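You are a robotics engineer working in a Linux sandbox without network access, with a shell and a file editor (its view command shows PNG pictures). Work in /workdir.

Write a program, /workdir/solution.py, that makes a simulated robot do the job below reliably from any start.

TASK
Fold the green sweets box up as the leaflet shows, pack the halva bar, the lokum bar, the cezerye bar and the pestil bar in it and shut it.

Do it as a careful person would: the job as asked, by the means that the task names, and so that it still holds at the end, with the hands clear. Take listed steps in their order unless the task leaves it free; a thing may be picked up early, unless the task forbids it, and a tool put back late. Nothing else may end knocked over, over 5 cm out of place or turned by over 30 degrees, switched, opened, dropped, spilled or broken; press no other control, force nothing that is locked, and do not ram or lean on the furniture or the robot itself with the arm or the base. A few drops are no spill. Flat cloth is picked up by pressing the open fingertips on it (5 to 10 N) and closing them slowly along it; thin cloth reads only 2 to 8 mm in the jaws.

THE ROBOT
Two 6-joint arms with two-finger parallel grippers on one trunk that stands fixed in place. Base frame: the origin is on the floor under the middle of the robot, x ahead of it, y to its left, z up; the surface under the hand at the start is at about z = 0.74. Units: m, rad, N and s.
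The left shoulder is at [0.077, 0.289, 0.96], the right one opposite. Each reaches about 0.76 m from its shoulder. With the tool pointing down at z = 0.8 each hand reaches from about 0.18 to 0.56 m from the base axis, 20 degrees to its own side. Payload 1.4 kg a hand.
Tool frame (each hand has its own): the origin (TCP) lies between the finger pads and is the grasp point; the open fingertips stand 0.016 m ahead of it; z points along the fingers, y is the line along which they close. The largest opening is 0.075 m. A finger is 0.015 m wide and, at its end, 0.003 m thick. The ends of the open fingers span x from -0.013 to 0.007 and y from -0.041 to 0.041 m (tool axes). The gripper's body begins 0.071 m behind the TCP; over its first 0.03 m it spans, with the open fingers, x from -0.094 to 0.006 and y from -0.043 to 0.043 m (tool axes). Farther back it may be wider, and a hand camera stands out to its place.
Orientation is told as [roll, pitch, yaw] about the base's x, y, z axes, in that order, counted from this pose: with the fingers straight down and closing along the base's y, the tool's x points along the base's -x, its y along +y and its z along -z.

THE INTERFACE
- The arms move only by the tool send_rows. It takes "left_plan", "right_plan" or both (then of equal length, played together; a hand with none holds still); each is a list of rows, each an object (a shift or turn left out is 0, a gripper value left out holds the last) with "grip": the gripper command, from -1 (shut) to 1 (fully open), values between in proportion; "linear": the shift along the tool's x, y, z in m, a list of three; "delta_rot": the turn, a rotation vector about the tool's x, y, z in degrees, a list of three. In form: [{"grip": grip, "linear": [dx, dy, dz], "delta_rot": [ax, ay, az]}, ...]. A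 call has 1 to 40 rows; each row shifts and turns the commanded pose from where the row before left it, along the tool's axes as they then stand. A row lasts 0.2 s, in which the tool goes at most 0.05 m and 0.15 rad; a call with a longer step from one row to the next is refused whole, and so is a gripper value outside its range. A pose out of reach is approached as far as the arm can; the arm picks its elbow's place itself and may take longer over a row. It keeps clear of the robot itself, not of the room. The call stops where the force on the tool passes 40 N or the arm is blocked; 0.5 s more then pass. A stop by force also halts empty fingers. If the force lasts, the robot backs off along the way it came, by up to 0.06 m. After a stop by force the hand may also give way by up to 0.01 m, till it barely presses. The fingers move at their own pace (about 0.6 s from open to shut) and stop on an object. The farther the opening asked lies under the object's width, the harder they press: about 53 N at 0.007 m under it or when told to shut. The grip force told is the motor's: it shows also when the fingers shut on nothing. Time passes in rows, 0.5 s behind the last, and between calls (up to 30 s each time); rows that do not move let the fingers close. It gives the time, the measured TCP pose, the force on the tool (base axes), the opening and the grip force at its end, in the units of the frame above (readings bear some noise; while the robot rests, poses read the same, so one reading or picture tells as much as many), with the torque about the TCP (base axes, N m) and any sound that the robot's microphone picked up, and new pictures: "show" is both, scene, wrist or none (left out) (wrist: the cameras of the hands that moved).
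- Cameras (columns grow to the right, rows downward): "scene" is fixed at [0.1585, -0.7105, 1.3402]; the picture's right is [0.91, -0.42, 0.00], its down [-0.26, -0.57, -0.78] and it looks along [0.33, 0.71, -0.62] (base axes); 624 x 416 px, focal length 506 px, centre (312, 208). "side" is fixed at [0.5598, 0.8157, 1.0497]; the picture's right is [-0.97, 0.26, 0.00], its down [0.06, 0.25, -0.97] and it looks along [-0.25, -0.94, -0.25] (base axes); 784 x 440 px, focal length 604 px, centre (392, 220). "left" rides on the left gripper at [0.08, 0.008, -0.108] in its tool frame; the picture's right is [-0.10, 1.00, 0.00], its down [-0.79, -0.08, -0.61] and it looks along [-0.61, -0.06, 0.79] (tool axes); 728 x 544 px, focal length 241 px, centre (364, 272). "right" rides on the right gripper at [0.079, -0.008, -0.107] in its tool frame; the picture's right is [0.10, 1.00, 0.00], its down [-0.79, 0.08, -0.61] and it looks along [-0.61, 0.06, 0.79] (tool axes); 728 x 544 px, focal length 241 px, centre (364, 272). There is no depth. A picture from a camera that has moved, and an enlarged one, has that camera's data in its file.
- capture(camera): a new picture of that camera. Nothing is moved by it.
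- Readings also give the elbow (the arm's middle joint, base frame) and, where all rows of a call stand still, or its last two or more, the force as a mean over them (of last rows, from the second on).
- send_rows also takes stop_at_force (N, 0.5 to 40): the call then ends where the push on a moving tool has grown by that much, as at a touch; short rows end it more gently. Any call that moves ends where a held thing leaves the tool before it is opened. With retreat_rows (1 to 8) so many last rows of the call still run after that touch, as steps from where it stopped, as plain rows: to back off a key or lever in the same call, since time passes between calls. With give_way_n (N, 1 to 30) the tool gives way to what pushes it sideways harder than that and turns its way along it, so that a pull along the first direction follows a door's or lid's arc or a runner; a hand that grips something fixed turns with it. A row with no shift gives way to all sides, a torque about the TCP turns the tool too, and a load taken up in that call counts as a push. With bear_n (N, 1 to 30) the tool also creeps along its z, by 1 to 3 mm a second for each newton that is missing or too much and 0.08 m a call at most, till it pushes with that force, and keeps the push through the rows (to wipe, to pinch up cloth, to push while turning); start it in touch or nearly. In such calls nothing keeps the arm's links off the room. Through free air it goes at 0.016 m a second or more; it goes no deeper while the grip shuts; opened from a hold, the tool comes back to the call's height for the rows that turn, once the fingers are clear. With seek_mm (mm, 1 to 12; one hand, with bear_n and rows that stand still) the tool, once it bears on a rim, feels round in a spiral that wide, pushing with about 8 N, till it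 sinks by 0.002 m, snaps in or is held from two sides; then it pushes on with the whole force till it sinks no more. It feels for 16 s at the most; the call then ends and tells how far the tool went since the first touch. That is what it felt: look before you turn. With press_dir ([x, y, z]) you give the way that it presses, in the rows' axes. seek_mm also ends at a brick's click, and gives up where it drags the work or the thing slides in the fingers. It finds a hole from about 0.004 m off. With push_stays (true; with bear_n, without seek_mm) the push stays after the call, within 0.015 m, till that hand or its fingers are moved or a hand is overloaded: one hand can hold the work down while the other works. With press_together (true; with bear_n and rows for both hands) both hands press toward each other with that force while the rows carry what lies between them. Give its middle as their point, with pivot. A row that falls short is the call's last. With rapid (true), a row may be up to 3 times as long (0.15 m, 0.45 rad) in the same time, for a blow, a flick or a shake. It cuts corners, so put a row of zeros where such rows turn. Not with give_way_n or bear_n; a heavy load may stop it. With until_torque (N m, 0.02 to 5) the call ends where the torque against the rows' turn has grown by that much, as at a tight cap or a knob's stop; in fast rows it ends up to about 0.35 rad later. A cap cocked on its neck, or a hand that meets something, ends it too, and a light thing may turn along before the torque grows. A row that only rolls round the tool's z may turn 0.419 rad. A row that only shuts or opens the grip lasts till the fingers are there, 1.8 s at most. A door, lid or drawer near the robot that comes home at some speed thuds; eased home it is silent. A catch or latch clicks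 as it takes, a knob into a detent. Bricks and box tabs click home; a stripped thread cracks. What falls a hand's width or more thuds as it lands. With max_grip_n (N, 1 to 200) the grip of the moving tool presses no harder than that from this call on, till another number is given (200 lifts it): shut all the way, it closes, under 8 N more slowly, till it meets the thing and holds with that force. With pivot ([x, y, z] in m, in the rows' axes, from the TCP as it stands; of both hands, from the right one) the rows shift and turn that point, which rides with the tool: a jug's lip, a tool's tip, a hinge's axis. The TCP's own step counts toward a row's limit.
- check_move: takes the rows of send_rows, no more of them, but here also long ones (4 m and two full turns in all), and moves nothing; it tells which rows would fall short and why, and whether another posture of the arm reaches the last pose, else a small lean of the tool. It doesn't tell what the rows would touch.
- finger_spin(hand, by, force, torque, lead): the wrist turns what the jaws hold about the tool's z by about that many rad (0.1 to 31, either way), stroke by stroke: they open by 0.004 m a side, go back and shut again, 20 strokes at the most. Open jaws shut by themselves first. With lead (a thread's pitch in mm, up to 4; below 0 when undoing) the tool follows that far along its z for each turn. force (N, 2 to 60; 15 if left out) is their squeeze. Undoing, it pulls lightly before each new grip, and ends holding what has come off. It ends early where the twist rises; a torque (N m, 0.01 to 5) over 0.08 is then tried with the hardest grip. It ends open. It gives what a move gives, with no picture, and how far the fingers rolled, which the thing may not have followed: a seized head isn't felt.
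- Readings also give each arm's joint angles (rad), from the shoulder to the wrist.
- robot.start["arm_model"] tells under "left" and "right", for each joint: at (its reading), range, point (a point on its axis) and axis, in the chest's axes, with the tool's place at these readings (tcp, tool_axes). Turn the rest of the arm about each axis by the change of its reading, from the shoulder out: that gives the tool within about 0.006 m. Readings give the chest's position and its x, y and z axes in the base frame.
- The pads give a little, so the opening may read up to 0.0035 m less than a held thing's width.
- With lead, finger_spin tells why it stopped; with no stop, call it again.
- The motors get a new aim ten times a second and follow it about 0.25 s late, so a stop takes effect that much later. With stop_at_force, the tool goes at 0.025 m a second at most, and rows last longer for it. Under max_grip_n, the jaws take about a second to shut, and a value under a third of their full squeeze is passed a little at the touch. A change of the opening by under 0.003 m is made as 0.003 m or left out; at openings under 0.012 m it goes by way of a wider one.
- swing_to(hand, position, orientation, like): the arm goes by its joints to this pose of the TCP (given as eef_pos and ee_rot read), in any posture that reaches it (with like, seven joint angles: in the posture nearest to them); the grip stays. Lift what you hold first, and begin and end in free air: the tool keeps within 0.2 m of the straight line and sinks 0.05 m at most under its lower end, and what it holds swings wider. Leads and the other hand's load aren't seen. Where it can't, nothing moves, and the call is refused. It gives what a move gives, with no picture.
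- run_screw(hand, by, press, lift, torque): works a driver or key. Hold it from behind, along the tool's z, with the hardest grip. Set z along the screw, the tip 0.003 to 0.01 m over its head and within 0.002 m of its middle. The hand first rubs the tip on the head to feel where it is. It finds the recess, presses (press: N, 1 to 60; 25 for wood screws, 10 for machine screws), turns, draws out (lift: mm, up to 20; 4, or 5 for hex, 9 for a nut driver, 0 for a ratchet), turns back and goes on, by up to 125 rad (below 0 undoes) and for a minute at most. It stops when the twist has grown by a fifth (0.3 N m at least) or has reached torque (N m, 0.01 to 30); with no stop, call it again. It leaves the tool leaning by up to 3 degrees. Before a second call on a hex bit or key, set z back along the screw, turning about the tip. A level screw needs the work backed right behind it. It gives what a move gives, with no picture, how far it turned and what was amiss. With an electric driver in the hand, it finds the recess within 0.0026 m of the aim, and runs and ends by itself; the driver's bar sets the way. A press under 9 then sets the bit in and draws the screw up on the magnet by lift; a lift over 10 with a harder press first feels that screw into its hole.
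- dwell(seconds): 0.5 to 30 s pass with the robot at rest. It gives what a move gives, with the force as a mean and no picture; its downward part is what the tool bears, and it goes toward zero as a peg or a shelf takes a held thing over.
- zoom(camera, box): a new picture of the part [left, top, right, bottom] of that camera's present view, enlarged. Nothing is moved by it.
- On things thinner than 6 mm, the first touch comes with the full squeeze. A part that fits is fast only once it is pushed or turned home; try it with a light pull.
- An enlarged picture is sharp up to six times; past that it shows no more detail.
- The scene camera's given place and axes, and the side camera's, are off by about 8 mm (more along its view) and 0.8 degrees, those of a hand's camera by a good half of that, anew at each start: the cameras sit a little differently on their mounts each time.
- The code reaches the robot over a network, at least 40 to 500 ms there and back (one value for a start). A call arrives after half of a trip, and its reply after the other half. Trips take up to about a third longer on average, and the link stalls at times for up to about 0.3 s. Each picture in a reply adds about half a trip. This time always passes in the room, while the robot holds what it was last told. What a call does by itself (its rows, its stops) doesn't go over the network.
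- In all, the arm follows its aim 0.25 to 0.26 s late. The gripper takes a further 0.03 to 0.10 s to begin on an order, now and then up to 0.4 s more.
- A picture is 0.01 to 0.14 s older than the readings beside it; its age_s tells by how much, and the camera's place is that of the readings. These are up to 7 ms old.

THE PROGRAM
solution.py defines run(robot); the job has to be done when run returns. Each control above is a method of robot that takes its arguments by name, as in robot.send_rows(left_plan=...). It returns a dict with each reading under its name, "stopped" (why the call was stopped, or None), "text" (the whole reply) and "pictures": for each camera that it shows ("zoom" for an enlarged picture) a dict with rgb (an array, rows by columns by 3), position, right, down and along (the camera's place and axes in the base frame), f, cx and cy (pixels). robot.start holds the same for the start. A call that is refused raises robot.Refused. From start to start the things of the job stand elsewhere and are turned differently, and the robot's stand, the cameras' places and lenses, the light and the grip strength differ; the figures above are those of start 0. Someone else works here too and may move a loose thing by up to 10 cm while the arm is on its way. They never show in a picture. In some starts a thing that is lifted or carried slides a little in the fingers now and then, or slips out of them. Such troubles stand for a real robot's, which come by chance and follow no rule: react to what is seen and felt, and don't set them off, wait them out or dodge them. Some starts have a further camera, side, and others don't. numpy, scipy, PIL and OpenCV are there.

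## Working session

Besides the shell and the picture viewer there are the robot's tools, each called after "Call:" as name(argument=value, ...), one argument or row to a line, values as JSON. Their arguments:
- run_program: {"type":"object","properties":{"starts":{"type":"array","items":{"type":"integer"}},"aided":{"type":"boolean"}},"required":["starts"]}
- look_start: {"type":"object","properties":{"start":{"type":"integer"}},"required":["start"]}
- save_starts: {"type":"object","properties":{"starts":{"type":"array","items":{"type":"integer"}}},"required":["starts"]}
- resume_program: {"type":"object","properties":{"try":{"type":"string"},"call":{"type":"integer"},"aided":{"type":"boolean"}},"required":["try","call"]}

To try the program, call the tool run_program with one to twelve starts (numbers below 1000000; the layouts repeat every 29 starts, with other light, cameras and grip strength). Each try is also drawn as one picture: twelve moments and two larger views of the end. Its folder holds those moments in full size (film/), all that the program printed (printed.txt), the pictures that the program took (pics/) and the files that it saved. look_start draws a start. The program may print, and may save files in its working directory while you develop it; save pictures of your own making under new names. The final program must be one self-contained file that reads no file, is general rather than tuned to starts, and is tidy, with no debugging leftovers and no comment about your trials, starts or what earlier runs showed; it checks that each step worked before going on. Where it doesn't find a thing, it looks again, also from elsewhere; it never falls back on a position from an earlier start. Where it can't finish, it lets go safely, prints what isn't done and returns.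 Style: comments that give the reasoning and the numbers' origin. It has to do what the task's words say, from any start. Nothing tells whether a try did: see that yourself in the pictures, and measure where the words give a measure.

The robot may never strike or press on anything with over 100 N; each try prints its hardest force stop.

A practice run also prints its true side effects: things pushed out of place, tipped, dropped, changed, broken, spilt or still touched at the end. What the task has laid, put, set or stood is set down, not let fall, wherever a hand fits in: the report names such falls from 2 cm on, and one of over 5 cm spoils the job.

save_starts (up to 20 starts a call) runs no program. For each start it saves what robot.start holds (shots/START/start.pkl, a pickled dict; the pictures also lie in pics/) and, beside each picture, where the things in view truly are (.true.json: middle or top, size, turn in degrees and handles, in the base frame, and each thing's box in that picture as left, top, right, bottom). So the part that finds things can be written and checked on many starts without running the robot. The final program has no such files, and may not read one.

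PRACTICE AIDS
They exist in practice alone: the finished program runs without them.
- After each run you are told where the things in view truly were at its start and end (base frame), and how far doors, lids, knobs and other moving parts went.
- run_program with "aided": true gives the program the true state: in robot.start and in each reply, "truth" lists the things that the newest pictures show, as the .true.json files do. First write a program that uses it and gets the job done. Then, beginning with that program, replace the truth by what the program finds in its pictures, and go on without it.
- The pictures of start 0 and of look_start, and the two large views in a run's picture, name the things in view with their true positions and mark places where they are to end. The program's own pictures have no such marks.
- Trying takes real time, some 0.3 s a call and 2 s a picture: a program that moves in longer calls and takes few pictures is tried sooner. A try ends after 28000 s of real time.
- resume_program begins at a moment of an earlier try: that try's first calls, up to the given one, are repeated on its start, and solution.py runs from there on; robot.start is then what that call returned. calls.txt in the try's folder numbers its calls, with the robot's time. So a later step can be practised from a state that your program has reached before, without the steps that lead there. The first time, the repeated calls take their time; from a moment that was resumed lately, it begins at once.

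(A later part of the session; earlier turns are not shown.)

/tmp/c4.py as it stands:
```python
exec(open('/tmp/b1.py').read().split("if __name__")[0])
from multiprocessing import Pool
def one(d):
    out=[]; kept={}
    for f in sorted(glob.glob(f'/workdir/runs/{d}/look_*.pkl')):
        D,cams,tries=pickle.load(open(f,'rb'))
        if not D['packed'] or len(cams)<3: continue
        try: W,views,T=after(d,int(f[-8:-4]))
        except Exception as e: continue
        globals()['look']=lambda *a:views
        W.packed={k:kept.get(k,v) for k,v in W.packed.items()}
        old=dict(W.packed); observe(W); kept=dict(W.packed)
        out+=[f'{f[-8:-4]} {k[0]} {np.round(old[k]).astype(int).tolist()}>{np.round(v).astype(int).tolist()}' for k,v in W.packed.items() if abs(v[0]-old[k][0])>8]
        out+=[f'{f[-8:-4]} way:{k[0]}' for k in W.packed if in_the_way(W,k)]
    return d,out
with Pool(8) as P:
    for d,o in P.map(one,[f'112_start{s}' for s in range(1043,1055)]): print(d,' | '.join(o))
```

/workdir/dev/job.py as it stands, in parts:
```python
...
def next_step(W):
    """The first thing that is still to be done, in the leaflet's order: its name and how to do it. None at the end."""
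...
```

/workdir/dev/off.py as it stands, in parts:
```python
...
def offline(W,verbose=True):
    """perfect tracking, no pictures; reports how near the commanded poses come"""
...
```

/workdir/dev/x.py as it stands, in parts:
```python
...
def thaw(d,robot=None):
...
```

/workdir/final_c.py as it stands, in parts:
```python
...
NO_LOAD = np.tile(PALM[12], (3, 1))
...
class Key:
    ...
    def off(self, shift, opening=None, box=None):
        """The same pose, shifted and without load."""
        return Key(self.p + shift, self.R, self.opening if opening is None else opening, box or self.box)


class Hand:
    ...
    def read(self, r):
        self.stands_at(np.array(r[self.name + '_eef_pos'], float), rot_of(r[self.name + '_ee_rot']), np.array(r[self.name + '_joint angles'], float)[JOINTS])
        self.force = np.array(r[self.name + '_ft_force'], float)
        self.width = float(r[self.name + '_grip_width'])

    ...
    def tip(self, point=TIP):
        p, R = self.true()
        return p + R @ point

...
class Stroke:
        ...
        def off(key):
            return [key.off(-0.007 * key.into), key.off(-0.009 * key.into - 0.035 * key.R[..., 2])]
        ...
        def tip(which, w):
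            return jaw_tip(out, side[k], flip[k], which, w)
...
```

```bash
cd /workdir && for d in runs/112_start*; do echo -n "$d "; stat -c '%y' $d/state_0013.pkl $d/film.png 2>/dev/null | cut -c12-19 | tr '\n' ' '; grep -h STEP $d/*.txt | tail -1; done; grep -h STEP runs/112_start1044/*.txt | sed -n 22,30p
cat > /tmp/d1.py <<'E'
exec(open('/workdir/dev/off.py').read())
def load(n):
    W=offline(thaw(pickle.load(open(f'/workdir/runs/112_start1044/state_{n:04d}.pkl','rb'))[0]),False)
    play=W.play
    def p2(c,o=None,rest=2,**k):
        r=play(c,o,rest,**k)
        for h in o or {}:
            if W.hands[h].width==0 and (k.get('max_grip_n')==6 or getattr(W,'gr',None)==h): W.hands[h].width=0.032; W.gr=h
        return r
    W.play=p2
    return W
snap=lambda W,c:[]
check_bar=lambda *a:print('check')
real=lower
for mode in (None,1,2):
    W=load(1029); name,act=next_step(W); bar=W.things[name]
    find_bar=lambda *a,**k:(bar,0.9)
    cnt=[0]
    def lower(W,h,key):
        r=real(W,h,key); cnt[0]+=1
        return r and cnt[0]-1!=mode
    try: act(); print(name,'ok',W.stat)
    except Trouble as t: print(name,t,W.stat,[ (h.opening,h.load is NO_LOAD,h.tip().round(3)) for h in W.hands.values()])
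E
time timeout 100 python3 /tmp/d1.py 2>&1 | tail -12
sed -e "s/^with Pool.*//" -e "s/^    for d,o in P.map.*/print(one('112_start1043'))/" /tmp/c4.py > /tmp/d2.py; time timeout 40 python3 /tmp/d2.py | tail -3
```

```text
runs/112_start1043 00:00:00 STEP end call 1817 t 3176 real 4578 cpu 343
runs/112_start1044 10:53:20 00:00:00 STEP end call 1298 t 1939 real 3077 cpu 233
runs/112_start1045 00:00:00 STEP end call 1270 t 2211 real 3379 cpu 224
runs/112_start1046 00:00:00 STEP end call 1452 t 2140 real 3495 cpu 341
runs/112_start1047 00:00:00 STEP end call 1210 t 2199 real 3354 cpu 263
runs/112_start1048 00:00:00 STEP end call 1304 t 1986 real 3167 cpu 210
runs/112_start1049 00:00:00 STEP end call 1275 t 2311 real 3524 cpu 240
runs/112_start1050 00:00:00 STEP end call 1344 t 2266 real 3565 cpu 283
runs/112_start1051 00:00:00 STEP end call 1359 t 1965 real 3123 cpu 255
runs/112_start1052 00:00:00 STEP end call 1306 t 2173 real 3343 cpu 219
runs/112_start1053 00:00:00 STEP end call 1402 t 2053 real 3376 cpu 300
runs/112_start1054 00:00:00 STEP end call 1300 t 2306 real 3586 cpu 259
STEP wing- #3 call 887 t 1313 real 2115 cpu 144
STEP halva #1 call 924 t 1363 real 2196 cpu 152
STEP lokum #1 call 962 t 1427 real 2290 cpu 161
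STEP cezerye #1 call 995 t 1486 real 2367 cpu 169
STEP pestil #1 call 1029 t 1545 real 2440 cpu 176
STEP lift #1 call 1063 t 1595 real 2505 cpu 182
STEP raise #1 call 1126 t 1685 real 2660 cpu 192
STEP shut #1 call 1168 t 1754 real 2767 cpu 198
STEP press #1 call 1275 t 1901 real 3037 cpu 228
check
pestil ok {'calls': 25, 'rows': 109, 'looks': 1, 'arm': np.float64(0.11067809425992016), 'trunk': np.float64(0.0955774097929095)}
pestil a finger has come down on something {'calls': 9, 'rows': 41, 'looks': 0, 'arm': np.float64(0.13551521717066964), 'trunk': np.float64(0.10305499620182311)} [(np.float64(0.039), False, array([0.304, 0.299, 0.915])), (np.float64(0.068), False, array([ 0.418, -0.283,  0.808]))]
pestil the pestil bar has come down on something {'calls': 30, 'rows': 139, 'looks': 1, 'arm': np.float64(0.11067803488600785), 'trunk': np.float64(0.09924112089882992)} [(np.float64(0.039), False, array([0.304, 0.299, 0.915])), (np.float64(0.068), True, array([ 0.418, -0.283,  0.773]))]
real	0m12.874s
user	0m12.766s
sys	0m0.304s

real	0m40.011s
user	1m8.416s
sys	0m0.399s
```

```bash
cd /workdir && python3 -c "import ast,sys; ast.parse(open('solution.py').read()); import solution; print(solution.run)" && cp solution.py final_d.py && cp -r dev dev_old_0107 && rm -rf __pycache__ && df -h . | tail -1
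```

```text
<function run at 0x7fd62df08680>
/dev/vda        252G  9.1G   73G  12% /
```

Call:
run_program(
  starts=[1055,1056,1057,1058,1059,1060,1061,1062,1063,1064,1065,1066],
)

```text
start 1055: the program ran to its end; ended at 2261 s after 1314 calls; force stops 0; side effects: none; picture: runs/115_start1055/film.png
truly, at the start (base frame, m): green sweets box middle [0.473, -0.054, 0.741], turned -31.0 degrees; halva bar middle [0.406, 0.384, 0.749], turned 176.0 degrees; green sweets box inside top [0.473, -0.053, 0.743], turned -31.0 degrees; lokum bar middle [0.561, 0.328, 0.749], turned -172.0 degrees; cezerye bar middle [0.334, -0.245, 0.749], turned 63.0 degrees; pestil bar middle [0.441, -0.326, 0.749], turned -10.0 degrees; green sweets box left front ear middle [0.323, -0.071, 0.741], turned to -0.0 degrees (shut 90.0, open 0.0); green sweets box inner wall middle [0.4, -0.174, 0.741], turned to 0.0 degrees (shut 90.0, open 0.0); green sweets box wall top middle [0.413, -0.153, 0.741], turned to -0.0 degrees (shut 90.0, open 0.0); green sweets box front wall middle [0.426, -0.13, 0.741], turned to -0.0 degrees (shut 90.0, open 0.0); green sweets box left back ear middle [0.417, 0.083, 0.741], turned to 0.0 degrees (shut 90.0, open 0.0); green sweets box left side middle [0.371, 0.008, 0.741], turned to 0.0 degrees (shut 90.0, open 0.0); green sweets box left lid wing middle [0.471, 0.153, 0.741], turned to 0.0 degrees (shut 90.0, open 0.0); green sweets box right front ear middle [0.527, -0.194, 0.741], turned to -0.0 degrees (shut 90.0, open 0.0); green sweets box back wall middle [0.519, 0.022, 0.741], turned to -0.0 degrees (shut 90.0, open 0.0); green sweets box lid middle [0.562, 0.094, 0.741], turned to -0.0 degrees (shut 90.0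, open 0.0)
truly, at the end (base frame, m): green sweets box middle [0.446, -0.044, 0.741], turned -35.0 degrees; green sweets box inside top [0.447, -0.043, 0.743], turned -35.0 degrees; cezerye bar middle [0.437, -0.026, 0.752], turned 55.0 degrees; pestil bar middle [0.398, -0.006, 0.752], turned 54.0 degrees; green sweets box wall top middle [0.409, -0.096, 0.786], turned to 91.4 degrees (shut 90.0, open 0.0); green sweets box front wall middle [0.407, -0.099, 0.764], turned to 89.4 degrees (shut 90.0, open 0.0); green sweets box inner wall middle [0.411, -0.093, 0.764], turned to 87.7 degrees (shut 90.0, open 0.0); green sweets box right front ear middle [0.464, -0.135, 0.764], turned to 89.6 degrees (shut 90.0, open 0.0); green sweets box lid flap middle [0.414, -0.089, 0.762], turned to 84.1 degrees (shut 90.0, open 0.0); green sweets box left front ear middle [0.354, -0.056, 0.764], turned to 89.6 degrees (shut 90.0, open 0.0); green sweets box left lid wing middle [0.374, 0.013, 0.767], turned to 89.9 degrees (shut 90.0, open 0.0); green sweets box left side middle [0.367, 0.012, 0.764], turned to 89.7 degrees (shut 90.0, open 0.0); green sweets box lid middle [0.45, -0.038, 0.783], turned to 95.5 degrees (shut 90.0, open 0.0); green sweets box right side middle [0.525, -0.1, 0.764], turned to 89.7 degrees (shut 90.0, open 0.0); green sweets box right lid wing middle [0.523, -0.093, 0.767], turned to 92.7 degrees (shut 90.0, open 0.0); green sweets box back wall middle [0.485, 0.011, 0.764], turned to 87.4 degrees (shut 90.0, open 0.0)
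truly, parts that move: green sweets box left front ear turns from 90 (shut) to 0 (open) degrees: -0 at the start, -23.9 to 158 on the way, 89.6 at the end; green sweets box inner wall turns from 90 (shut) to 0 (open) degrees: 0 at the start, 0 to 109.2 on the way, 87.7 at the end; green sweets box wall top turns from 90 (shut) to 0 (open) degrees: -0 at the start, -0 to 98.4 on the way, 91.4 at the end; green sweets box front wall turns from 90 (shut) to 0 (open) degrees: -0 at the start, -0.1 to 91.4 on the way, 89.4 at the end; green sweets box left back ear turns from 90 (shut) to 0 (open) degrees: 0 at the start, -23.9 to 156.5 on the way, 89.4 at the end; green sweets box left side turns from 90 (shut) to 0 (open) degrees: 0 at the start, 0 to 142.9 on the way, 89.7 at the end; green sweets box left lid wing turns from 90 (shut) to 0 (open) degrees: 0 at the start, 0 to 169.4 on the way, 89.9 at the end; green sweets box right front ear turns from 90 (shut) to 0 (open) degrees: -0 at the start, -42.3 to 156.7 on the way, 89.6 at the end
   16 s: side- edge, try 1
   57 s: side-, try 1
  144 s: side-, try 2
  205 s: side+ edge, try 1
  242 s: side+, try 1
  330 s: fear+, try 1
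  390 s: fear-, try 1
  466 s: bear+, try 1
  596 s: bear-, try 1
  676 s: side+ upright, try 1
  710 s: inner edge, try 1
  749 s: side- upright, try 1
  776 s: front, try 1
  858 s: curl, try 1
  920 s: roll, try 1
 1058 s: roll, try 2
 1135 s: flap edge, try 1
         the box has moved
 1161 s: flap edge, try 2
 1194 s: flap, try 1
 1324 s: wing+ edge, try 1
 1393 s: wing+, try 1
 1475 s: wing- edge, try 1
         the box has moved
 1501 s: wing- edge, try 2
 1565 s: wing-, try 1
 1654 s: halva, try 1
 1725 s: lokum, try 1
 1790 s: cezerye, try 1
         the cezerye bar is not in the jaws
 1834 s: cezerye, try 2
 1898 s: pestil, try 1
 1958 s: lift, try 1
 2060 s: raise, try 1
 2138 s: shut, try 1
The box is folded, packed and shut.

start 1056: the program ran to its end; ended at 2118 s after 1367 calls; force stops 0; side effects: none; picture: runs/115_start1056/film.png
truly, at the start (base frame, m): green sweets box middle [0.37, 0.008, 0.741], turned 1.0 degrees; halva bar middle [0.567, 0.266, 0.749], turned -8.0 degrees; green sweets box inside top [0.37, 0.01, 0.743], turned 1.0 degrees; lokum bar middle [0.356, 0.365, 0.749], turned 61.0 degrees; cezerye bar middle [0.582, -0.415, 0.749], turned 62.0 degrees; pestil bar middle [0.287, -0.271, 0.749], turned -114.0 degrees; green sweets box inner wall middle [0.372, -0.132, 0.741], turned to 0.0 degrees (shut 90.0, open 0.0); green sweets box wall top middle [0.371, -0.107, 0.741], turned to -0.0 degrees (shut 90.0, open 0.0); green sweets box front wall middle [0.371, -0.081, 0.741], turned to -0.0 degrees (shut 90.0, open 0.0); green sweets box left front ear middle [0.252, -0.085, 0.741], turned to -0.0 degrees (shut 90.0, open 0.0); green sweets box right front ear middle [0.49, -0.082, 0.741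], turned to -0.0 degrees (shut 90.0, open 0.0); green sweets box left lid wing middle [0.258, 0.183, 0.741], turned to 0.0 degrees (shut 90.0, open 0.0); green sweets box left back ear middle [0.25, 0.095, 0.741], turned to 0.0 degrees (shut 90.0, open 0.0); green sweets box lid middle [0.367, 0.182, 0.741], turned to -0.0 degrees (shut 90.0, open 0.0); green sweets box back wall middle [0.368, 0.098, 0.741], turned to -0.0 degrees (shut 90.0, open 0.0); green sweets box left side middle [0.251, 0.007, 0.741], turned to 0.0 degrees (shut 90.0, open 0.0)
truly, at the end (base frame, m): green sweets box middle [0.342, -0.076, 0.741], turned -155.0 degrees; green sweets box right back ear middle [0.304, -0.163, 0.764], turned to 89.4 degrees (shut 90.0, open 0.0); green sweets box back wall middle [0.37, -0.137, 0.764], turned to 87.5 degrees (shut 90.0, open 0.0); green sweets box right lid wing middle [0.261, -0.12, 0.766], turned to 89.7 degrees (shut 90.0, open 0.0); green sweets box right side middle [0.254, -0.117, 0.764], turned to 90.0 degrees (shut 90.0, open 0.0); green sweets box lid middle [0.345, -0.082, 0.783], turned to 95.5 degrees (shut 90.0, open 0.0); green sweets box right front ear middle [0.253, -0.047, 0.764], turned to 89.6 degrees (shut 90.0, open 0.0); green sweets box wall top middle [0.315, -0.018, 0.787], turned to 85.4 degrees (shut 90.0, open 0.0); green sweets box lid flap middle [0.318, -0.026, 0.762], turned to 84.1 degrees (shut 90.0, open 0.0); green sweets box inner wall middle [0.316, -0.022, 0.765], turned to 93.7 degrees (shut 90.0, open 0.0); green sweets box front wall middle [0.313, -0.015, 0.764], turned to 89.4 degrees (shut 90.0, open 0.0); green sweets box left side middle [0.429, -0.035, 0.764], turned to 89.8 degrees (shut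 90.0, open 0.0)
truly, parts that move: green sweets box inner wall turns from 90 (shut) to 0 (open) degrees: 0 at the start, 0 to 131.2 on the way, 93.7 at the end; green sweets box wall top turns from 90 (shut) to 0 (open) degrees: -0 at the start, -0 to 92.4 on the way, 85.4 at the end; green sweets box front wall turns from 90 (shut) to 0 (open) degrees: -0 at the start, -0.1 to 90.7 on the way, 89.4 at the end; green sweets box left front ear turns from 90 (shut) to 0 (open) degrees: -0 at the start, -20.6 to 157.8 on the way, 89.6 at the end; green sweets box right front ear turns from 90 (shut) to 0 (open) degrees: -0 at the start, -42 to 157.9 on the way, 89.6 at the end; green sweets box left lid wing turns from 90 (shut) to 0 (open) degrees: 0 at the start, 0 to 159.5 on the way, 92.8 at the end; green sweets box left back ear turns from 90 (shut) to 0 (open) degrees: 0 at the start, -20.6 to 159 on the way, 90.3 at the end; green sweets box lid turns from 90 (shut) to 0 (open) degrees: -0 at the start, -0.2 to 95.5 on the way, 95.5 at the end
   14 s: side+ edge, try 1
   55 s: side+, try 1
  145 s: side- edge, try 1
         the box has moved
  168 s: side- edge, try 2
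  228 s: side-, try 1
  303 s: side-, try 2
  359 s: fear+, try 1
  422 s: fear-, try 1
  533 s: bear+, try 1
  596 s: bear-, try 1
  659 s: side- upright, try 1
  688 s: inner edge, try 1
  750 s: front, try 1
  822 s: roll, try 1
  903 s: flap edge, try 1
  942 s: flap edge, try 2
  969 s: flap edge, try 3
 1031 s: flap, try 1
 1101 s: wing+ edge, try 1
 1140 s: wing+, try 1
 1213 s: wing+, try 2
 1307 s: wing- edge, try 1
 1377 s: wing- edge, try 2
 1408 s: wing-, try 1
 1514 s: wing-, try 2
 1565 s: halva, try 1
 1622 s: lokum, try 1
 1672 s: cezerye, try 1
 1731 s: pestil, try 1
 1784 s: wing-, try 3
 1832 s: lift, try 1
 1884 s: raise, try 1
 1993 s: shut, try 1
The box is folded, packed and shut.

start 1057: the program ran to its end; ended at 1837 s after 1133 calls; force stops 0; side effects: none; picture: runs/115_start1057/film.png
truly, at the start (base frame, m): green sweets box middle [0.394, -0.13, 0.741], turned -13.0 degrees; halva bar middle [0.338, 0.217, 0.749], turned 172.0 degrees; green sweets box inside top [0.394, -0.128, 0.743], turned -13.0 degrees; lokum bar middle [0.488, 0.262, 0.749], turned -65.0 degrees; cezerye bar middle [0.325, -0.442, 0.749], turned 76.0 degrees; pestil bar middle [0.547, -0.359, 0.749], turned 13.0 degrees; green sweets box left lid wing middle [0.328, 0.067, 0.741], turned to 0.0 degrees (shut 90.0, open 0.0); green sweets box left back ear middle [0.298, -0.016, 0.741], turned to 0.0 degrees (shut 90.0, open 0.0); green sweets box lid middle [0.434, 0.039, 0.741], turned to -0.0 degrees (shut 90.0, open 0.0); green sweets box lid flap middle [0.452, 0.117, 0.741], turned to 0.0 degrees (shut 90.0, open 0.0); green sweets box back wall middle [0.414, -0.043, 0.741], turned to -0.0 degrees (shut 90.0, open 0.0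); green sweets box inner wall middle [0.362, -0.266, 0.741], turned to 0.0 degrees (shut 90.0, open 0.0); green sweets box wall top middle [0.368, -0.242, 0.741], turned to -0.0 degrees (shut 90.0, open 0.0); green sweets box front wall middle [0.374, -0.216, 0.741], turned to -0.0 degrees (shut 90.0, open 0.0); green sweets box left front ear middle [0.257, -0.192, 0.741], turned to -0.0 degrees (shut 90.0, open 0.0); green sweets box left side middle [0.278, -0.102, 0.741], turned to 0.0 degrees (shut 90.0, open 0.0)
truly, at the end (base frame, m): green sweets box middle [0.419, -0.088, 0.741], turned -36.0 degrees; green sweets box inside top [0.42, -0.086, 0.743], turned -36.0 degrees; pestil bar middle [0.372, -0.049, 0.752], turned 54.0 degrees; green sweets box wall top middle [0.381, -0.139, 0.787], turned to 90.6 degrees (shut 90.0, open 0.0); green sweets box front wall middle [0.379, -0.142, 0.764], turned to 89.3 degrees (shut 90.0, open 0.0); green sweets box right front ear middle [0.436, -0.179, 0.764], turned to 89.6 degrees (shut 90.0, open 0.0); green sweets box lid flap middle [0.386, -0.132, 0.772], turned to 87.9 degrees (shut 90.0, open 0.0); green sweets box inner wall middle [0.384, -0.136, 0.764], turned to 88.5 degrees (shut 90.0, open 0.0); green sweets box lid middle [0.423, -0.082, 0.788], turned to 91.3 degrees (shut 90.0, open 0.0); green sweets box right lid wing middle [0.495, -0.139, 0.772], turned to 90.6 degrees (shut 90.0, open 0.0); green sweets box right side middle [0.497, -0.145, 0.764], turned to 89.5 degrees (shut 90.0, open 0.0); green sweets box left lid wing middle [0.347, -0.03, 0.772], turned to 89.4 degrees (shut 90.0, open 0.0); green sweets box left side middle [0.341, -0.03, 0.764], turned to 89.6 degrees (shut 90.0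, open 0.0); green sweets box right back ear middle [0.514, -0.079, 0.764], turned to 89.3 degrees (shut 90.0, open 0.0); green sweets box back wall middle [0.459, -0.033, 0.764], turned to 87.0 degrees (shut 90.0, open 0.0)
truly, parts that move: green sweets box left lid wing turns from 90 (shut) to 0 (open) degrees: 0 at the start, 0 to 164.1 on the way, 89.4 at the end; green sweets box left back ear turns from 90 (shut) to 0 (open) degrees: 0 at the start, -13.3 to 168.9 on the way, 89.3 at the end; green sweets box lid turns from 90 (shut) to 0 (open) degrees: -0 at the start, -0 to 92.6 on the way, 91.3 at the end; green sweets box lid flap turns from 90 (shut) to 0 (open) degrees: 0 at the start, 0 to 125.6 on the way, 87.9 at the end; green sweets box back wall turns from 90 (shut) to 0 (open) degrees: -0 at the start, -0.5 to 90.6 on the way, 87 at the end; green sweets box inner wall turns from 90 (shut) to 0 (open) degrees: 0 at the start, -0.2 to 126.4 on the way, 88.5 at the end; green sweets box wall top turns from 90 (shut) to 0 (open) degrees: -0 at the start, -0 to 93.1 on the way, 90.6 at the end; green sweets box front wall turns from 90 (shut) to 0 (open) degrees: -0 at the start, -0.1 to 91.1 on the way, 89.3 at the end
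   15 s: side- edge, try 1
   53 s: side+ edge, try 1
   85 s: side+, try 1
  158 s: side- edge, try 2
  194 s: side-, try 1
  313 s: fear+, try 1
  377 s: fear-, try 1
  450 s: bear+, try 1
         the box has moved
  484 s: bear+, try 2
  546 s: bear-, try 1
  607 s: side+ upright, try 1
  632 s: side- upright, try 1
  657 s: inner edge, try 1
  694 s: front, try 1
  770 s: roll, try 1
  893 s: flap edge, try 1
         the box has moved
  922 s: flap edge, try 2
  952 s: flap edge, try 3
 1022 s: flap, try 1
 1088 s: wing+ edge, try 1
 1128 s: wing+, try 1
 1196 s: wing- edge, try 1
 1235 s: wing-, try 1
 1317 s: halva, try 1
 1392 s: lokum, try 1
 1446 s: cezerye, try 1
 1505 s: pestil, try 1
 1564 s: lift, try 1
 1654 s: raise, try 1
 1718 s: shut, try 1
The box is folded, packed and shut.

start 1058: the program ran to its end; ended at 1723 s after 1107 calls; force stops 0; side effects: none; picture: runs/115_start1058/film.png
truly, at the start (base frame, m): green sweets box middle [0.413, -0.053, 0.741], turned -14.0 degrees; halva bar middle [0.384, 0.423, 0.749], turned -171.0 degrees; green sweets box inside top [0.414, -0.052, 0.743], turned -14.0 degrees; lokum bar middle [0.324, 0.331, 0.749], turned 84.0 degrees; cezerye bar middle [0.503, -0.273, 0.749], turned 87.0 degrees; pestil bar middle [0.329, -0.303, 0.749], turned 100.0 degrees; green sweets box left front ear middle [0.276, -0.113, 0.741], turned to -0.0 degrees (shut 90.0, open 0.0); green sweets box left side middle [0.298, -0.024, 0.741], turned to 0.0 degrees (shut 90.0, open 0.0); green sweets box left lid wing middle [0.351, 0.144, 0.741], turned to 0.0 degrees (shut 90.0, open 0.0); green sweets box left back ear middle [0.32, 0.062, 0.741], turned to 0.0 degrees (shut 90.0, open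 0.0); green sweets box front wall middle [0.392, -0.14, 0.741], turned to -0.0 degrees (shut 90.0, open 0.0); green sweets box wall top middle [0.385, -0.165, 0.741], turned to -0.0 degrees (shut 90.0, open 0.0); green sweets box inner wall middle [0.379, -0.19, 0.741], turned to 0.0 degrees (shut 90.0, open 0.0); green sweets box lid middle [0.456, 0.115, 0.741], turned to -0.0 degrees (shut 90.0, open 0.0); green sweets box back wall middle [0.435, 0.033, 0.741], turned to -0.0 degrees (shut 90.0, open 0.0); green sweets box lid flap middle [0.475, 0.192, 0.741], turned to 0.0 degrees (shut 90.0, open 0.0)
truly, at the end (base frame, m): green sweets box middle [0.438, -0.032, 0.741], turned -15.0 degrees; green sweets box inside top [0.438, -0.03, 0.743], turned -15.0 degrees; green sweets box wall top middle [0.421, -0.093, 0.787], turned to 90.1 degrees (shut 90.0, open 0.0); green sweets box front wall middle [0.42, -0.096, 0.764], turned to 89.3 degrees (shut 90.0, open 0.0); green sweets box lid flap middle [0.423, -0.085, 0.771], turned to 87.5 degrees (shut 90.0, open 0.0); green sweets box inner wall middle [0.422, -0.09, 0.764], turned to 89.0 degrees (shut 90.0, open 0.0); green sweets box right front ear middle [0.487, -0.111, 0.764], turned to 89.6 degrees (shut 90.0, open 0.0); green sweets box left back ear middle [0.386, 0.048, 0.764], turned to 89.4 degrees (shut 90.0, open 0.0); green sweets box left lid wing middle [0.35, -0.004, 0.771], turned to 89.3 degrees (shut 90.0, open 0.0); green sweets box left side middle [0.345, -0.007, 0.764], turned to 90.5 degrees (shut 90.0, open 0.0); green sweets box lid middle [0.44, -0.025, 0.788], turned to 91.8 degrees (shut 90.0, open 0.0); green sweets box back wall middle [0.455, 0.034, 0.764], turned to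 87.1 degrees (shut 90.0, open 0.0); green sweets box right lid wing middle [0.527, -0.051, 0.771], turned to 93.8 degrees (shut 90.0, open 0.0); green sweets box right side middle [0.531, -0.057, 0.764], turned to 89.5 degrees (shut 90.0, open 0.0); green sweets box right back ear middle [0.523, 0.011, 0.764], turned to 89.3 degrees (shut 90.0, open 0.0)
truly, parts that move: green sweets box left front ear turns from 90 (shut) to 0 (open) degrees: -0 at the start, -37.8 to 157 on the way, 89.7 at the end; green sweets box left side turns from 90 (shut) to 0 (open) degrees: 0 at the start, 0 to 146.6 on the way, 90.5 at the end; green sweets box left lid wing turns from 90 (shut) to 0 (open) degrees: 0 at the start, 0 to 156.7 on the way, 89.3 at the end; green sweets box left back ear turns from 90 (shut) to 0 (open) degrees: 0 at the start, -37.7 to 162.1 on the way, 89.4 at the end; green sweets box front wall turns from 90 (shut) to 0 (open) degrees: -0 at the start, -0.1 to 90.7 on the way, 89.3 at the end; green sweets box wall top turns from 90 (shut) to 0 (open) degrees: -0 at the start, -0 to 91.8 on the way, 90.1 at the end; green sweets box inner wall turns from 90 (shut) to 0 (open) degrees: 0 at the start, 0 to 128 on the way, 89 at the end; green sweets box lid turns from 90 (shut) to 0 (open) degrees: -0 at the start, -0.3 to 92.6 on the way, 91.8 at the end
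   15 s: side- edge, try 1
   52 s: side-, try 1
  136 s: side-, try 2
  198 s: side+ edge, try 1
  239 s: side+ edge, try 2
  264 s: side+, try 1
  332 s: fear+, try 1
  391 s: fear-, try 1
  446 s: bear+, try 1
  513 s: bear-, try 1
  564 s: side+ upright, try 1
  589 s: side- upright, try 1
  612 s: inner edge, try 1
  642 s: front, try 1
  702 s: roll, try 1
  776 s: flap edge, try 1
         the box has moved
  805 s: flap edge, try 2
  831 s: flap, try 1
  898 s: wing+ edge, try 1
  965 s: wing+, try 1
 1035 s: wing- edge, try 1
 1075 s: wing-, try 1
 1183 s: wing-, try 2
 1242 s: halva, try 1
 1307 s: lokum, try 1
 1370 s: cezerye, try 1
 1428 s: pestil, try 1
 1492 s: lift, try 1
 1550 s: raise, try 1
 1608 s: shut, try 1
The box is folded, packed and shut.

start 1059: the program ran to its end; ended at 2154 s after 1421 calls; force stops 0; side effects: none; picture: runs/115_start1059/film.png
truly, at the start (base frame, m): green sweets box middle [0.365, 0.065, 0.741], turned 28.0 degrees; halva bar middle [0.304, 0.377, 0.749], turned 157.0 degrees; green sweets box inside top [0.364, 0.066, 0.743], turned 28.0 degrees; lokum bar middle [0.495, 0.341, 0.749], turned 20.0 degrees; cezerye bar middle [0.277, -0.311, 0.749], turned 161.0 degrees; pestil bar middle [0.287, -0.205, 0.749], turned 159.0 degrees; green sweets box left front ear middle [0.303, -0.072, 0.741], turned to -0.0 degrees (shut 90.0, open 0.0); green sweets box left side middle [0.26, 0.009, 0.741], turned to 0.0 degrees (shut 90.0, open 0.0); green sweets box left back ear middle [0.218, 0.088, 0.741], turned to 0.0 degrees (shut 90.0, open 0.0); green sweets box front wall middle [0.407, -0.014, 0.741], turned to -0.0 degrees (shut 90.0, open 0.0); green sweets box wall top middle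 [0.419, -0.037, 0.741], turned to -0.0 degrees (shut 90.0, open 0.0); green sweets box inner wall middle [0.431, -0.06, 0.741], turned to -0.0 degrees (shut 90.0, open 0.0); green sweets box back wall middle [0.323, 0.144, 0.741], turned to -0.0 degrees (shut 90.0, open 0.0); green sweets box lid middle [0.284, 0.218, 0.741], turned to -0.0 degrees (shut 90.0, open 0.0); green sweets box left lid wing middle [0.187, 0.17, 0.741], turned to 0.0 degrees (shut 90.0, open 0.0); green sweets box lid flap middle [0.247, 0.288, 0.741], turned to 0.0 degrees (shut 90.0, open 0.0)
truly, at the end (base frame, m): green sweets box middle [0.376, -0.01, 0.741], turned -169.0 degrees; green sweets box right back ear middle [0.319, -0.086, 0.764], turned to 89.5 degrees (shut 90.0, open 0.0); green sweets box back wall middle [0.39, -0.075, 0.764], turned to 88.7 degrees (shut 90.0, open 0.0); green sweets box wall top middle [0.364, 0.053, 0.787], turned to 85.2 degrees (shut 90.0, open 0.0); green sweets box right lid wing middle [0.287, -0.032, 0.766], turned to 89.8 degrees (shut 90.0, open 0.0); green sweets box front wall middle [0.363, 0.056, 0.764], turned to 89.4 degrees (shut 90.0, open 0.0); green sweets box right side middle [0.282, -0.029, 0.764], turned to 89.9 degrees (shut 90.0, open 0.0); green sweets box inner wall middle [0.364, 0.049, 0.765], turned to 93.9 degrees (shut 90.0, open 0.0); green sweets box lid middle [0.377, -0.016, 0.783], turned to 94.4 degrees (shut 90.0, open 0.0); green sweets box left side middle [0.471, 0.009, 0.764], turned to 89.6 degrees (shut 90.0, open 0.0); leaflet middle [0.688, -0.119, 0.873], turned -101.0 degrees
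truly, parts that move: green sweets box left front ear turns from 90 (shut) to 0 (open) degrees: -0 at the start, -21.3 to 157.9 on the way, 89.6 at the end; green sweets box left side turns from 90 (shut) to 0 (open) degrees: 0 at the start, 0 to 142.1 on the way, 89.6 at the end; green sweets box left back ear turns from 90 (shut) to 0 (open) degrees: 0 at the start, -21.3 to 165.3 on the way, 89.3 at the end; green sweets box front wall turns from 90 (shut) to 0 (open) degrees: -0 at the start, -0.1 to 90.7 on the way, 89.4 at the end; green sweets box wall top turns from 90 (shut) to 0 (open) degrees: -0 at the start, -0 to 91.9 on the way, 85.2 at the end; green sweets box inner wall turns from 90 (shut) to 0 (open) degrees: -0 at the start, -0 to 128.2 on the way, 93.9 at the end; green sweets box back wall turns from 90 (shut) to 0 (open) degrees: -0 at the start, -0.4 to 90.6 on the way, 88.7 at the end; green sweets box lid turns from 90 (shut) to 0 (open) degrees: -0 at the start, -0.1 to 94.4 on the way, 94.4 at the end
   15 s: side+ edge, try 1
   52 s: side+, try 1
  136 s: side+, try 2
  196 s: side- edge, try 1
  230 s: side-, try 1
  332 s: fear+, try 1
  413 s: fear-, try 1
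  490 s: fear-, try 2
  554 s: bear+, try 1
  624 s: fear+, try 2
  665 s: bear-, try 1
  730 s: side+ upright, try 1
  752 s: side- upright, try 1
  774 s: inner edge, try 1
  833 s: front, try 1
  896 s: roll, try 1
 1009 s: flap edge, try 1
 1052 s: flap, try 1
 1120 s: wing+ edge, try 1
 1183 s: wing+, try 1
 1252 s: wing+, try 2
 1298 s: wing- edge, try 1
 1360 s: wing-, try 1
 1428 s: halva, try 1
 1497 s: lokum, try 1
         the lokum bar is not in the jaws
 1534 s: lokum, try 2
 1591 s: cezerye, try 1
 1676 s: pestil, try 1
 1749 s: pestil, try 2
 1802 s: wing+, try 3
 1897 s: lift, try 1
 1991 s: raise, try 1
 2056 s: shut, try 1
The box is folded, packed and shut.

start 1060: the program ran to its end; ended at 1850 s after 1234 calls; force stops 0; side effects: none; picture: runs/115_start1060/film.png
truly, at the start (base frame, m): green sweets box middle [0.44, 0.028, 0.741], turned 2.0 degrees; halva bar middle [0.518, 0.425, 0.749], turned 56.0 degrees; green sweets box inside top [0.44, 0.03, 0.743], turned 2.0 degrees; lokum bar middle [0.415, 0.356, 0.749], turned -158.0 degrees; cezerye bar middle [0.44, -0.282, 0.749], turned 84.0 degrees; pestil bar middle [0.562, -0.302, 0.749], turned -83.0 degrees; green sweets box left lid wing middle [0.325, 0.2, 0.741], turned to 0.0 degrees (shut 90.0, open 0.0); green sweets box lid middle [0.434, 0.201, 0.741], turned to -0.0 degrees (shut 90.0, open 0.0); green sweets box left back ear middle [0.318, 0.112, 0.741], turned to 0.0 degrees (shut 90.0, open 0.0); green sweets box back wall middle [0.437, 0.117, 0.741], turned to -0.0 degrees (shut 90.0, open 0.0); green sweets box lid flap middle [0.431, 0.28, 0.741], turned to 0.0 degrees (shut 90.0, open 0.0); green sweets box left side middle [0.321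, 0.023, 0.741], turned to 0.0 degrees (shut 90.0, open 0.0); green sweets box left front ear middle [0.325, -0.068, 0.741], turned to -0.0 degrees (shut 90.0, open 0.0); green sweets box right lid wing middle [0.542, 0.208, 0.741], turned to 0.0 degrees (shut 90.0, open 0.0); green sweets box right back ear middle [0.556, 0.121, 0.741], turned to 0.0 degrees (shut 90.0, open 0.0); green sweets box front wall middle [0.443, -0.061, 0.741], turned to -0.0 degrees (shut 90.0, open 0.0)
truly, at the end (base frame, m): green sweets box middle [0.379, -0.001, 0.741], turned -12.0 degrees; green sweets box inside top [0.379, 0.0, 0.743], turned -12.0 degrees; cezerye bar middle [0.37, 0.023, 0.752], turned 78.0 degrees; pestil bar middle [0.323, 0.013, 0.752], turned -102.0 degrees; green sweets box left back ear middle [0.323, 0.076, 0.764], turned to 89.4 degrees (shut 90.0, open 0.0); green sweets box back wall middle [0.393, 0.065, 0.764], turned to 87.4 degrees (shut 90.0, open 0.0); green sweets box wall top middle [0.365, -0.064, 0.786], turned to 91.1 degrees (shut 90.0, open 0.0); green sweets box front wall middle [0.365, -0.067, 0.764], turned to 89.3 degrees (shut 90.0, open 0.0); green sweets box left front ear middle [0.299, -0.049, 0.764], turned to 89.6 degrees (shut 90.0, open 0.0); green sweets box inner wall middle [0.366, -0.06, 0.764], turned to 88.0 degrees (shut 90.0, open 0.0); green sweets box lid flap middle [0.367, -0.055, 0.762], turned to 83.9 degrees (shut 90.0, open 0.0); green sweets box left lid wing middle [0.29, 0.023, 0.766], turned to 89.2 degrees (shut 90.0, open 0.0); green sweets box right front ear middle [0.432, -0.078, 0.764], turned to 89.6 degrees (shut 90.0, open 0.0); green sweets box left side middle [0.284, 0.019, 0.764], turned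 to 89.7 degrees (shut 90.0, open 0.0); green sweets box lid middle [0.38, 0.005, 0.783], turned to 95.7 degrees (shut 90.0, open 0.0); green sweets box right back ear middle [0.462, 0.046, 0.764], turned to 89.4 degrees (shut 90.0, open 0.0)
truly, parts that move: green sweets box left lid wing turns from 90 (shut) to 0 (open) degrees: 0 at the start, 0 to 158.8 on the way, 89.2 at the end; green sweets box lid turns from 90 (shut) to 0 (open) degrees: -0 at the start, -0.1 to 95.7 on the way, 95.7 at the end; green sweets box left back ear turns from 90 (shut) to 0 (open) degrees: 0 at the start, -24.4 to 164.3 on the way, 89.4 at the end; green sweets box back wall turns from 90 (shut) to 0 (open) degrees: -0 at the start, -0.6 to 90.6 on the way, 87.4 at the end; green sweets box lid flap turns from 90 (shut) to 0 (open) degrees: 0 at the start, 0 to 122 on the way, 83.9 at the end; green sweets box left side turns from 90 (shut) to 0 (open) degrees: 0 at the start, 0 to 142.5 on the way, 89.7 at the end; green sweets box left front ear turns from 90 (shut) to 0 (open) degrees: -0 at the start, -24.4 to 157.8 on the way, 89.6 at the end; green sweets box right lid wing turns from 90 (shut) to 0 (open) degrees: 0 at the start, 0 to 161.4 on the way, 89.9 at the end
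   14 s: side- edge, try 1
   54 s: side-, try 1
  136 s: side-, try 2
  182 s: side+ edge, try 1
  243 s: side+ edge, try 2
  268 s: side+ edge, try 3
  292 s: side+, try 1
  362 s: fear+, try 1
  461 s: fear-, try 1
  512 s: bear+, try 1
  574 s: bear-, try 1
  636 s: side+ upright, try 1
  665 s: side- upright, try 1
  684 s: inner edge, try 1
  714 s: fear+, try 2
  768 s: front, try 1
  827 s: roll, try 1
  945 s: flap edge, try 1
  980 s: flap edge, try 2
 1006 s: flap, try 1
 1073 s: wing+ edge, try 1
 1140 s: wing+ edge, try 2
 1172 s: wing+, try 1
 1244 s: wing- edge, try 1
 1286 s: wing-, try 1
 1353 s: wing-, try 2
 1393 s: halva, try 1
 1459 s: lokum, try 1
 1516 s: cezerye, try 1
 1567 s: pestil, try 1
 1621 s: lift, try 1
 1673 s: raise, try 1
 1740 s: shut, try 1
The box is folded, packed and shut.

start 1061: the program ran to its end; ended at 2112 s after 1233 calls; force stops 0; side effects: none; picture: runs/115_start1061/film.png
truly, at the start (base frame, m): green sweets box middle [0.371, 0.039, 0.741], turned 6.0 degrees; halva bar middle [0.431, 0.532, 0.749], turned -130.0 degrees; green sweets box inside top [0.371, 0.041, 0.743], turned 6.0 degrees; lokum bar middle [0.4, 0.405, 0.749], turned 119.0 degrees; cezerye bar middle [0.315, -0.347, 0.749], turned 55.0 degrees; pestil bar middle [0.201, -0.226, 0.749], turned 33.0 degrees; green sweets box lid middle [0.353, 0.211, 0.741], turned to -0.0 degrees (shut 90.0, open 0.0); green sweets box lid flap middle [0.345, 0.29, 0.741], turned to 0.0 degrees (shut 90.0, open 0.0); green sweets box back wall middle [0.362, 0.128, 0.741], turned to -0.0 degrees (shut 90.0, open 0.0); green sweets box left lid wing middle [0.245, 0.203, 0.741], turned to 0.0 degrees (shut 90.0, open 0.0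); green sweets box right lid wing middle [0.461, 0.225, 0.741], turned to 0.0 degrees (shut 90.0, open 0.0); green sweets box left back ear middle [0.244, 0.115, 0.741], turned to 0.0 degrees (shut 90.0, open 0.0); green sweets box right back ear middle [0.48, 0.139, 0.741], turned to 0.0 degrees (shut 90.0, open 0.0); green sweets box left side middle [0.253, 0.027, 0.741], turned to 0.0 degrees (shut 90.0, open 0.0); green sweets box right side middle [0.49, 0.051, 0.741], turned to 0.0 degrees (shut 90.0, open 0.0); green sweets box front wall middle [0.381, -0.05, 0.741], turned to -0.0 degrees (shut 90.0, open 0.0)
truly, at the end (base frame, m): green sweets box middle [0.384, -0.004, 0.741], turned -12.0 degrees; green sweets box inside top [0.385, -0.002, 0.743], turned -12.0 degrees; green sweets box left back ear middle [0.328, 0.073, 0.764], turned to 89.4 degrees (shut 90.0, open 0.0); green sweets box wall top middle [0.371, -0.066, 0.787], turned to 88.4 degrees (shut 90.0, open 0.0); green sweets box front wall middle [0.37, -0.069, 0.764], turned to 89.3 degrees (shut 90.0, open 0.0); green sweets box back wall middle [0.398, 0.062, 0.764], turned to 87.5 degrees (shut 90.0, open 0.0); green sweets box inner wall middle [0.372, -0.062, 0.765], turned to 90.7 degrees (shut 90.0, open 0.0); green sweets box lid flap middle [0.373, -0.058, 0.763], turned to 84.7 degrees (shut 90.0, open 0.0); green sweets box right front ear middle [0.438, -0.08, 0.764], turned to 89.6 degrees (shut 90.0, open 0.0); green sweets box left lid wing middle [0.295, 0.02, 0.767], turned to 90.0 degrees (shut 90.0, open 0.0); green sweets box left side middle [0.29, 0.017, 0.764], turned to 89.6 degrees (shut 90.0, open 0.0); green sweets box lid middle [0.386, 0.003, 0.784],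 turned to 94.9 degrees (shut 90.0, open 0.0); green sweets box right side middle [0.479, -0.024, 0.764], turned to 89.6 degrees (shut 90.0, open 0.0); green sweets box right lid wing middle [0.475, -0.018, 0.767], turned to 90.9 degrees (shut 90.0, open 0.0)
truly, parts that move: green sweets box lid turns from 90 (shut) to 0 (open) degrees: -0 at the start, -0.1 to 94.9 on the way, 94.9 at the end; green sweets box lid flap turns from 90 (shut) to 0 (open) degrees: 0 at the start, 0 to 130.3 on the way, 84.7 at the end; green sweets box back wall turns from 90 (shut) to 0 (open) degrees: -0 at the start, -1.2 to 90.6 on the way, 87.5 at the end; green sweets box left lid wing turns from 90 (shut) to 0 (open) degrees: 0 at the start, 0 to 159.5 on the way, 90 at the end; green sweets box right lid wing turns from 90 (shut) to 0 (open) degrees: 0 at the start, 0 to 158.6 on the way, 90.9 at the end; green sweets box left back ear turns from 90 (shut) to 0 (open) degrees: 0 at the start, -15 to 157.8 on the way, 89.4 at the end; green sweets box right back ear turns from 90 (shut) to 0 (open) degrees: 0 at the start, -27.2 to 152.9 on the way, 90 at the end; green sweets box left side turns from 90 (shut) to 0 (open) degrees: 0 at the start, 0 to 139.2 on the way, 89.6 at the end
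   15 s: side- edge, try 1
   53 s: side-, try 1
  166 s: side-, try 2
  236 s: side+ edge, try 1
  318 s: side+, try 1
  407 s: fear+, try 1
  479 s: fear-, try 1
  552 s: bear+, try 1
  620 s: bear-, try 1
  741 s: side- upright, try 1
  772 s: inner edge, try 1
  804 s: front, try 1
  875 s: roll, try 1
  997 s: flap edge, try 1
         the box has moved
 1024 s: flap edge, try 2
 1052 s: flap, try 1
 1127 s: wing+ edge, try 1
 1169 s: wing+, try 1
 1250 s: wing- edge, try 1
 1297 s: wing- edge, try 2
 1367 s: wing-, try 1
 1448 s: wing-, try 2
 1557 s: halva, try 1
 1627 s: lokum, try 1
 1682 s: cezerye, try 1
 1737 s: pestil, try 1
 1802 s: pestil, try 2
 1861 s: lift, try 1
 1917 s: raise, try 1
 1987 s: shut, try 1
The box is folded, packed and shut.

start 1062: the program ran to its end; ended at 2924 s after 1678 calls; force stops 8, the hardest at 46 N; side effects: none; picture: runs/115_start1062/film.png
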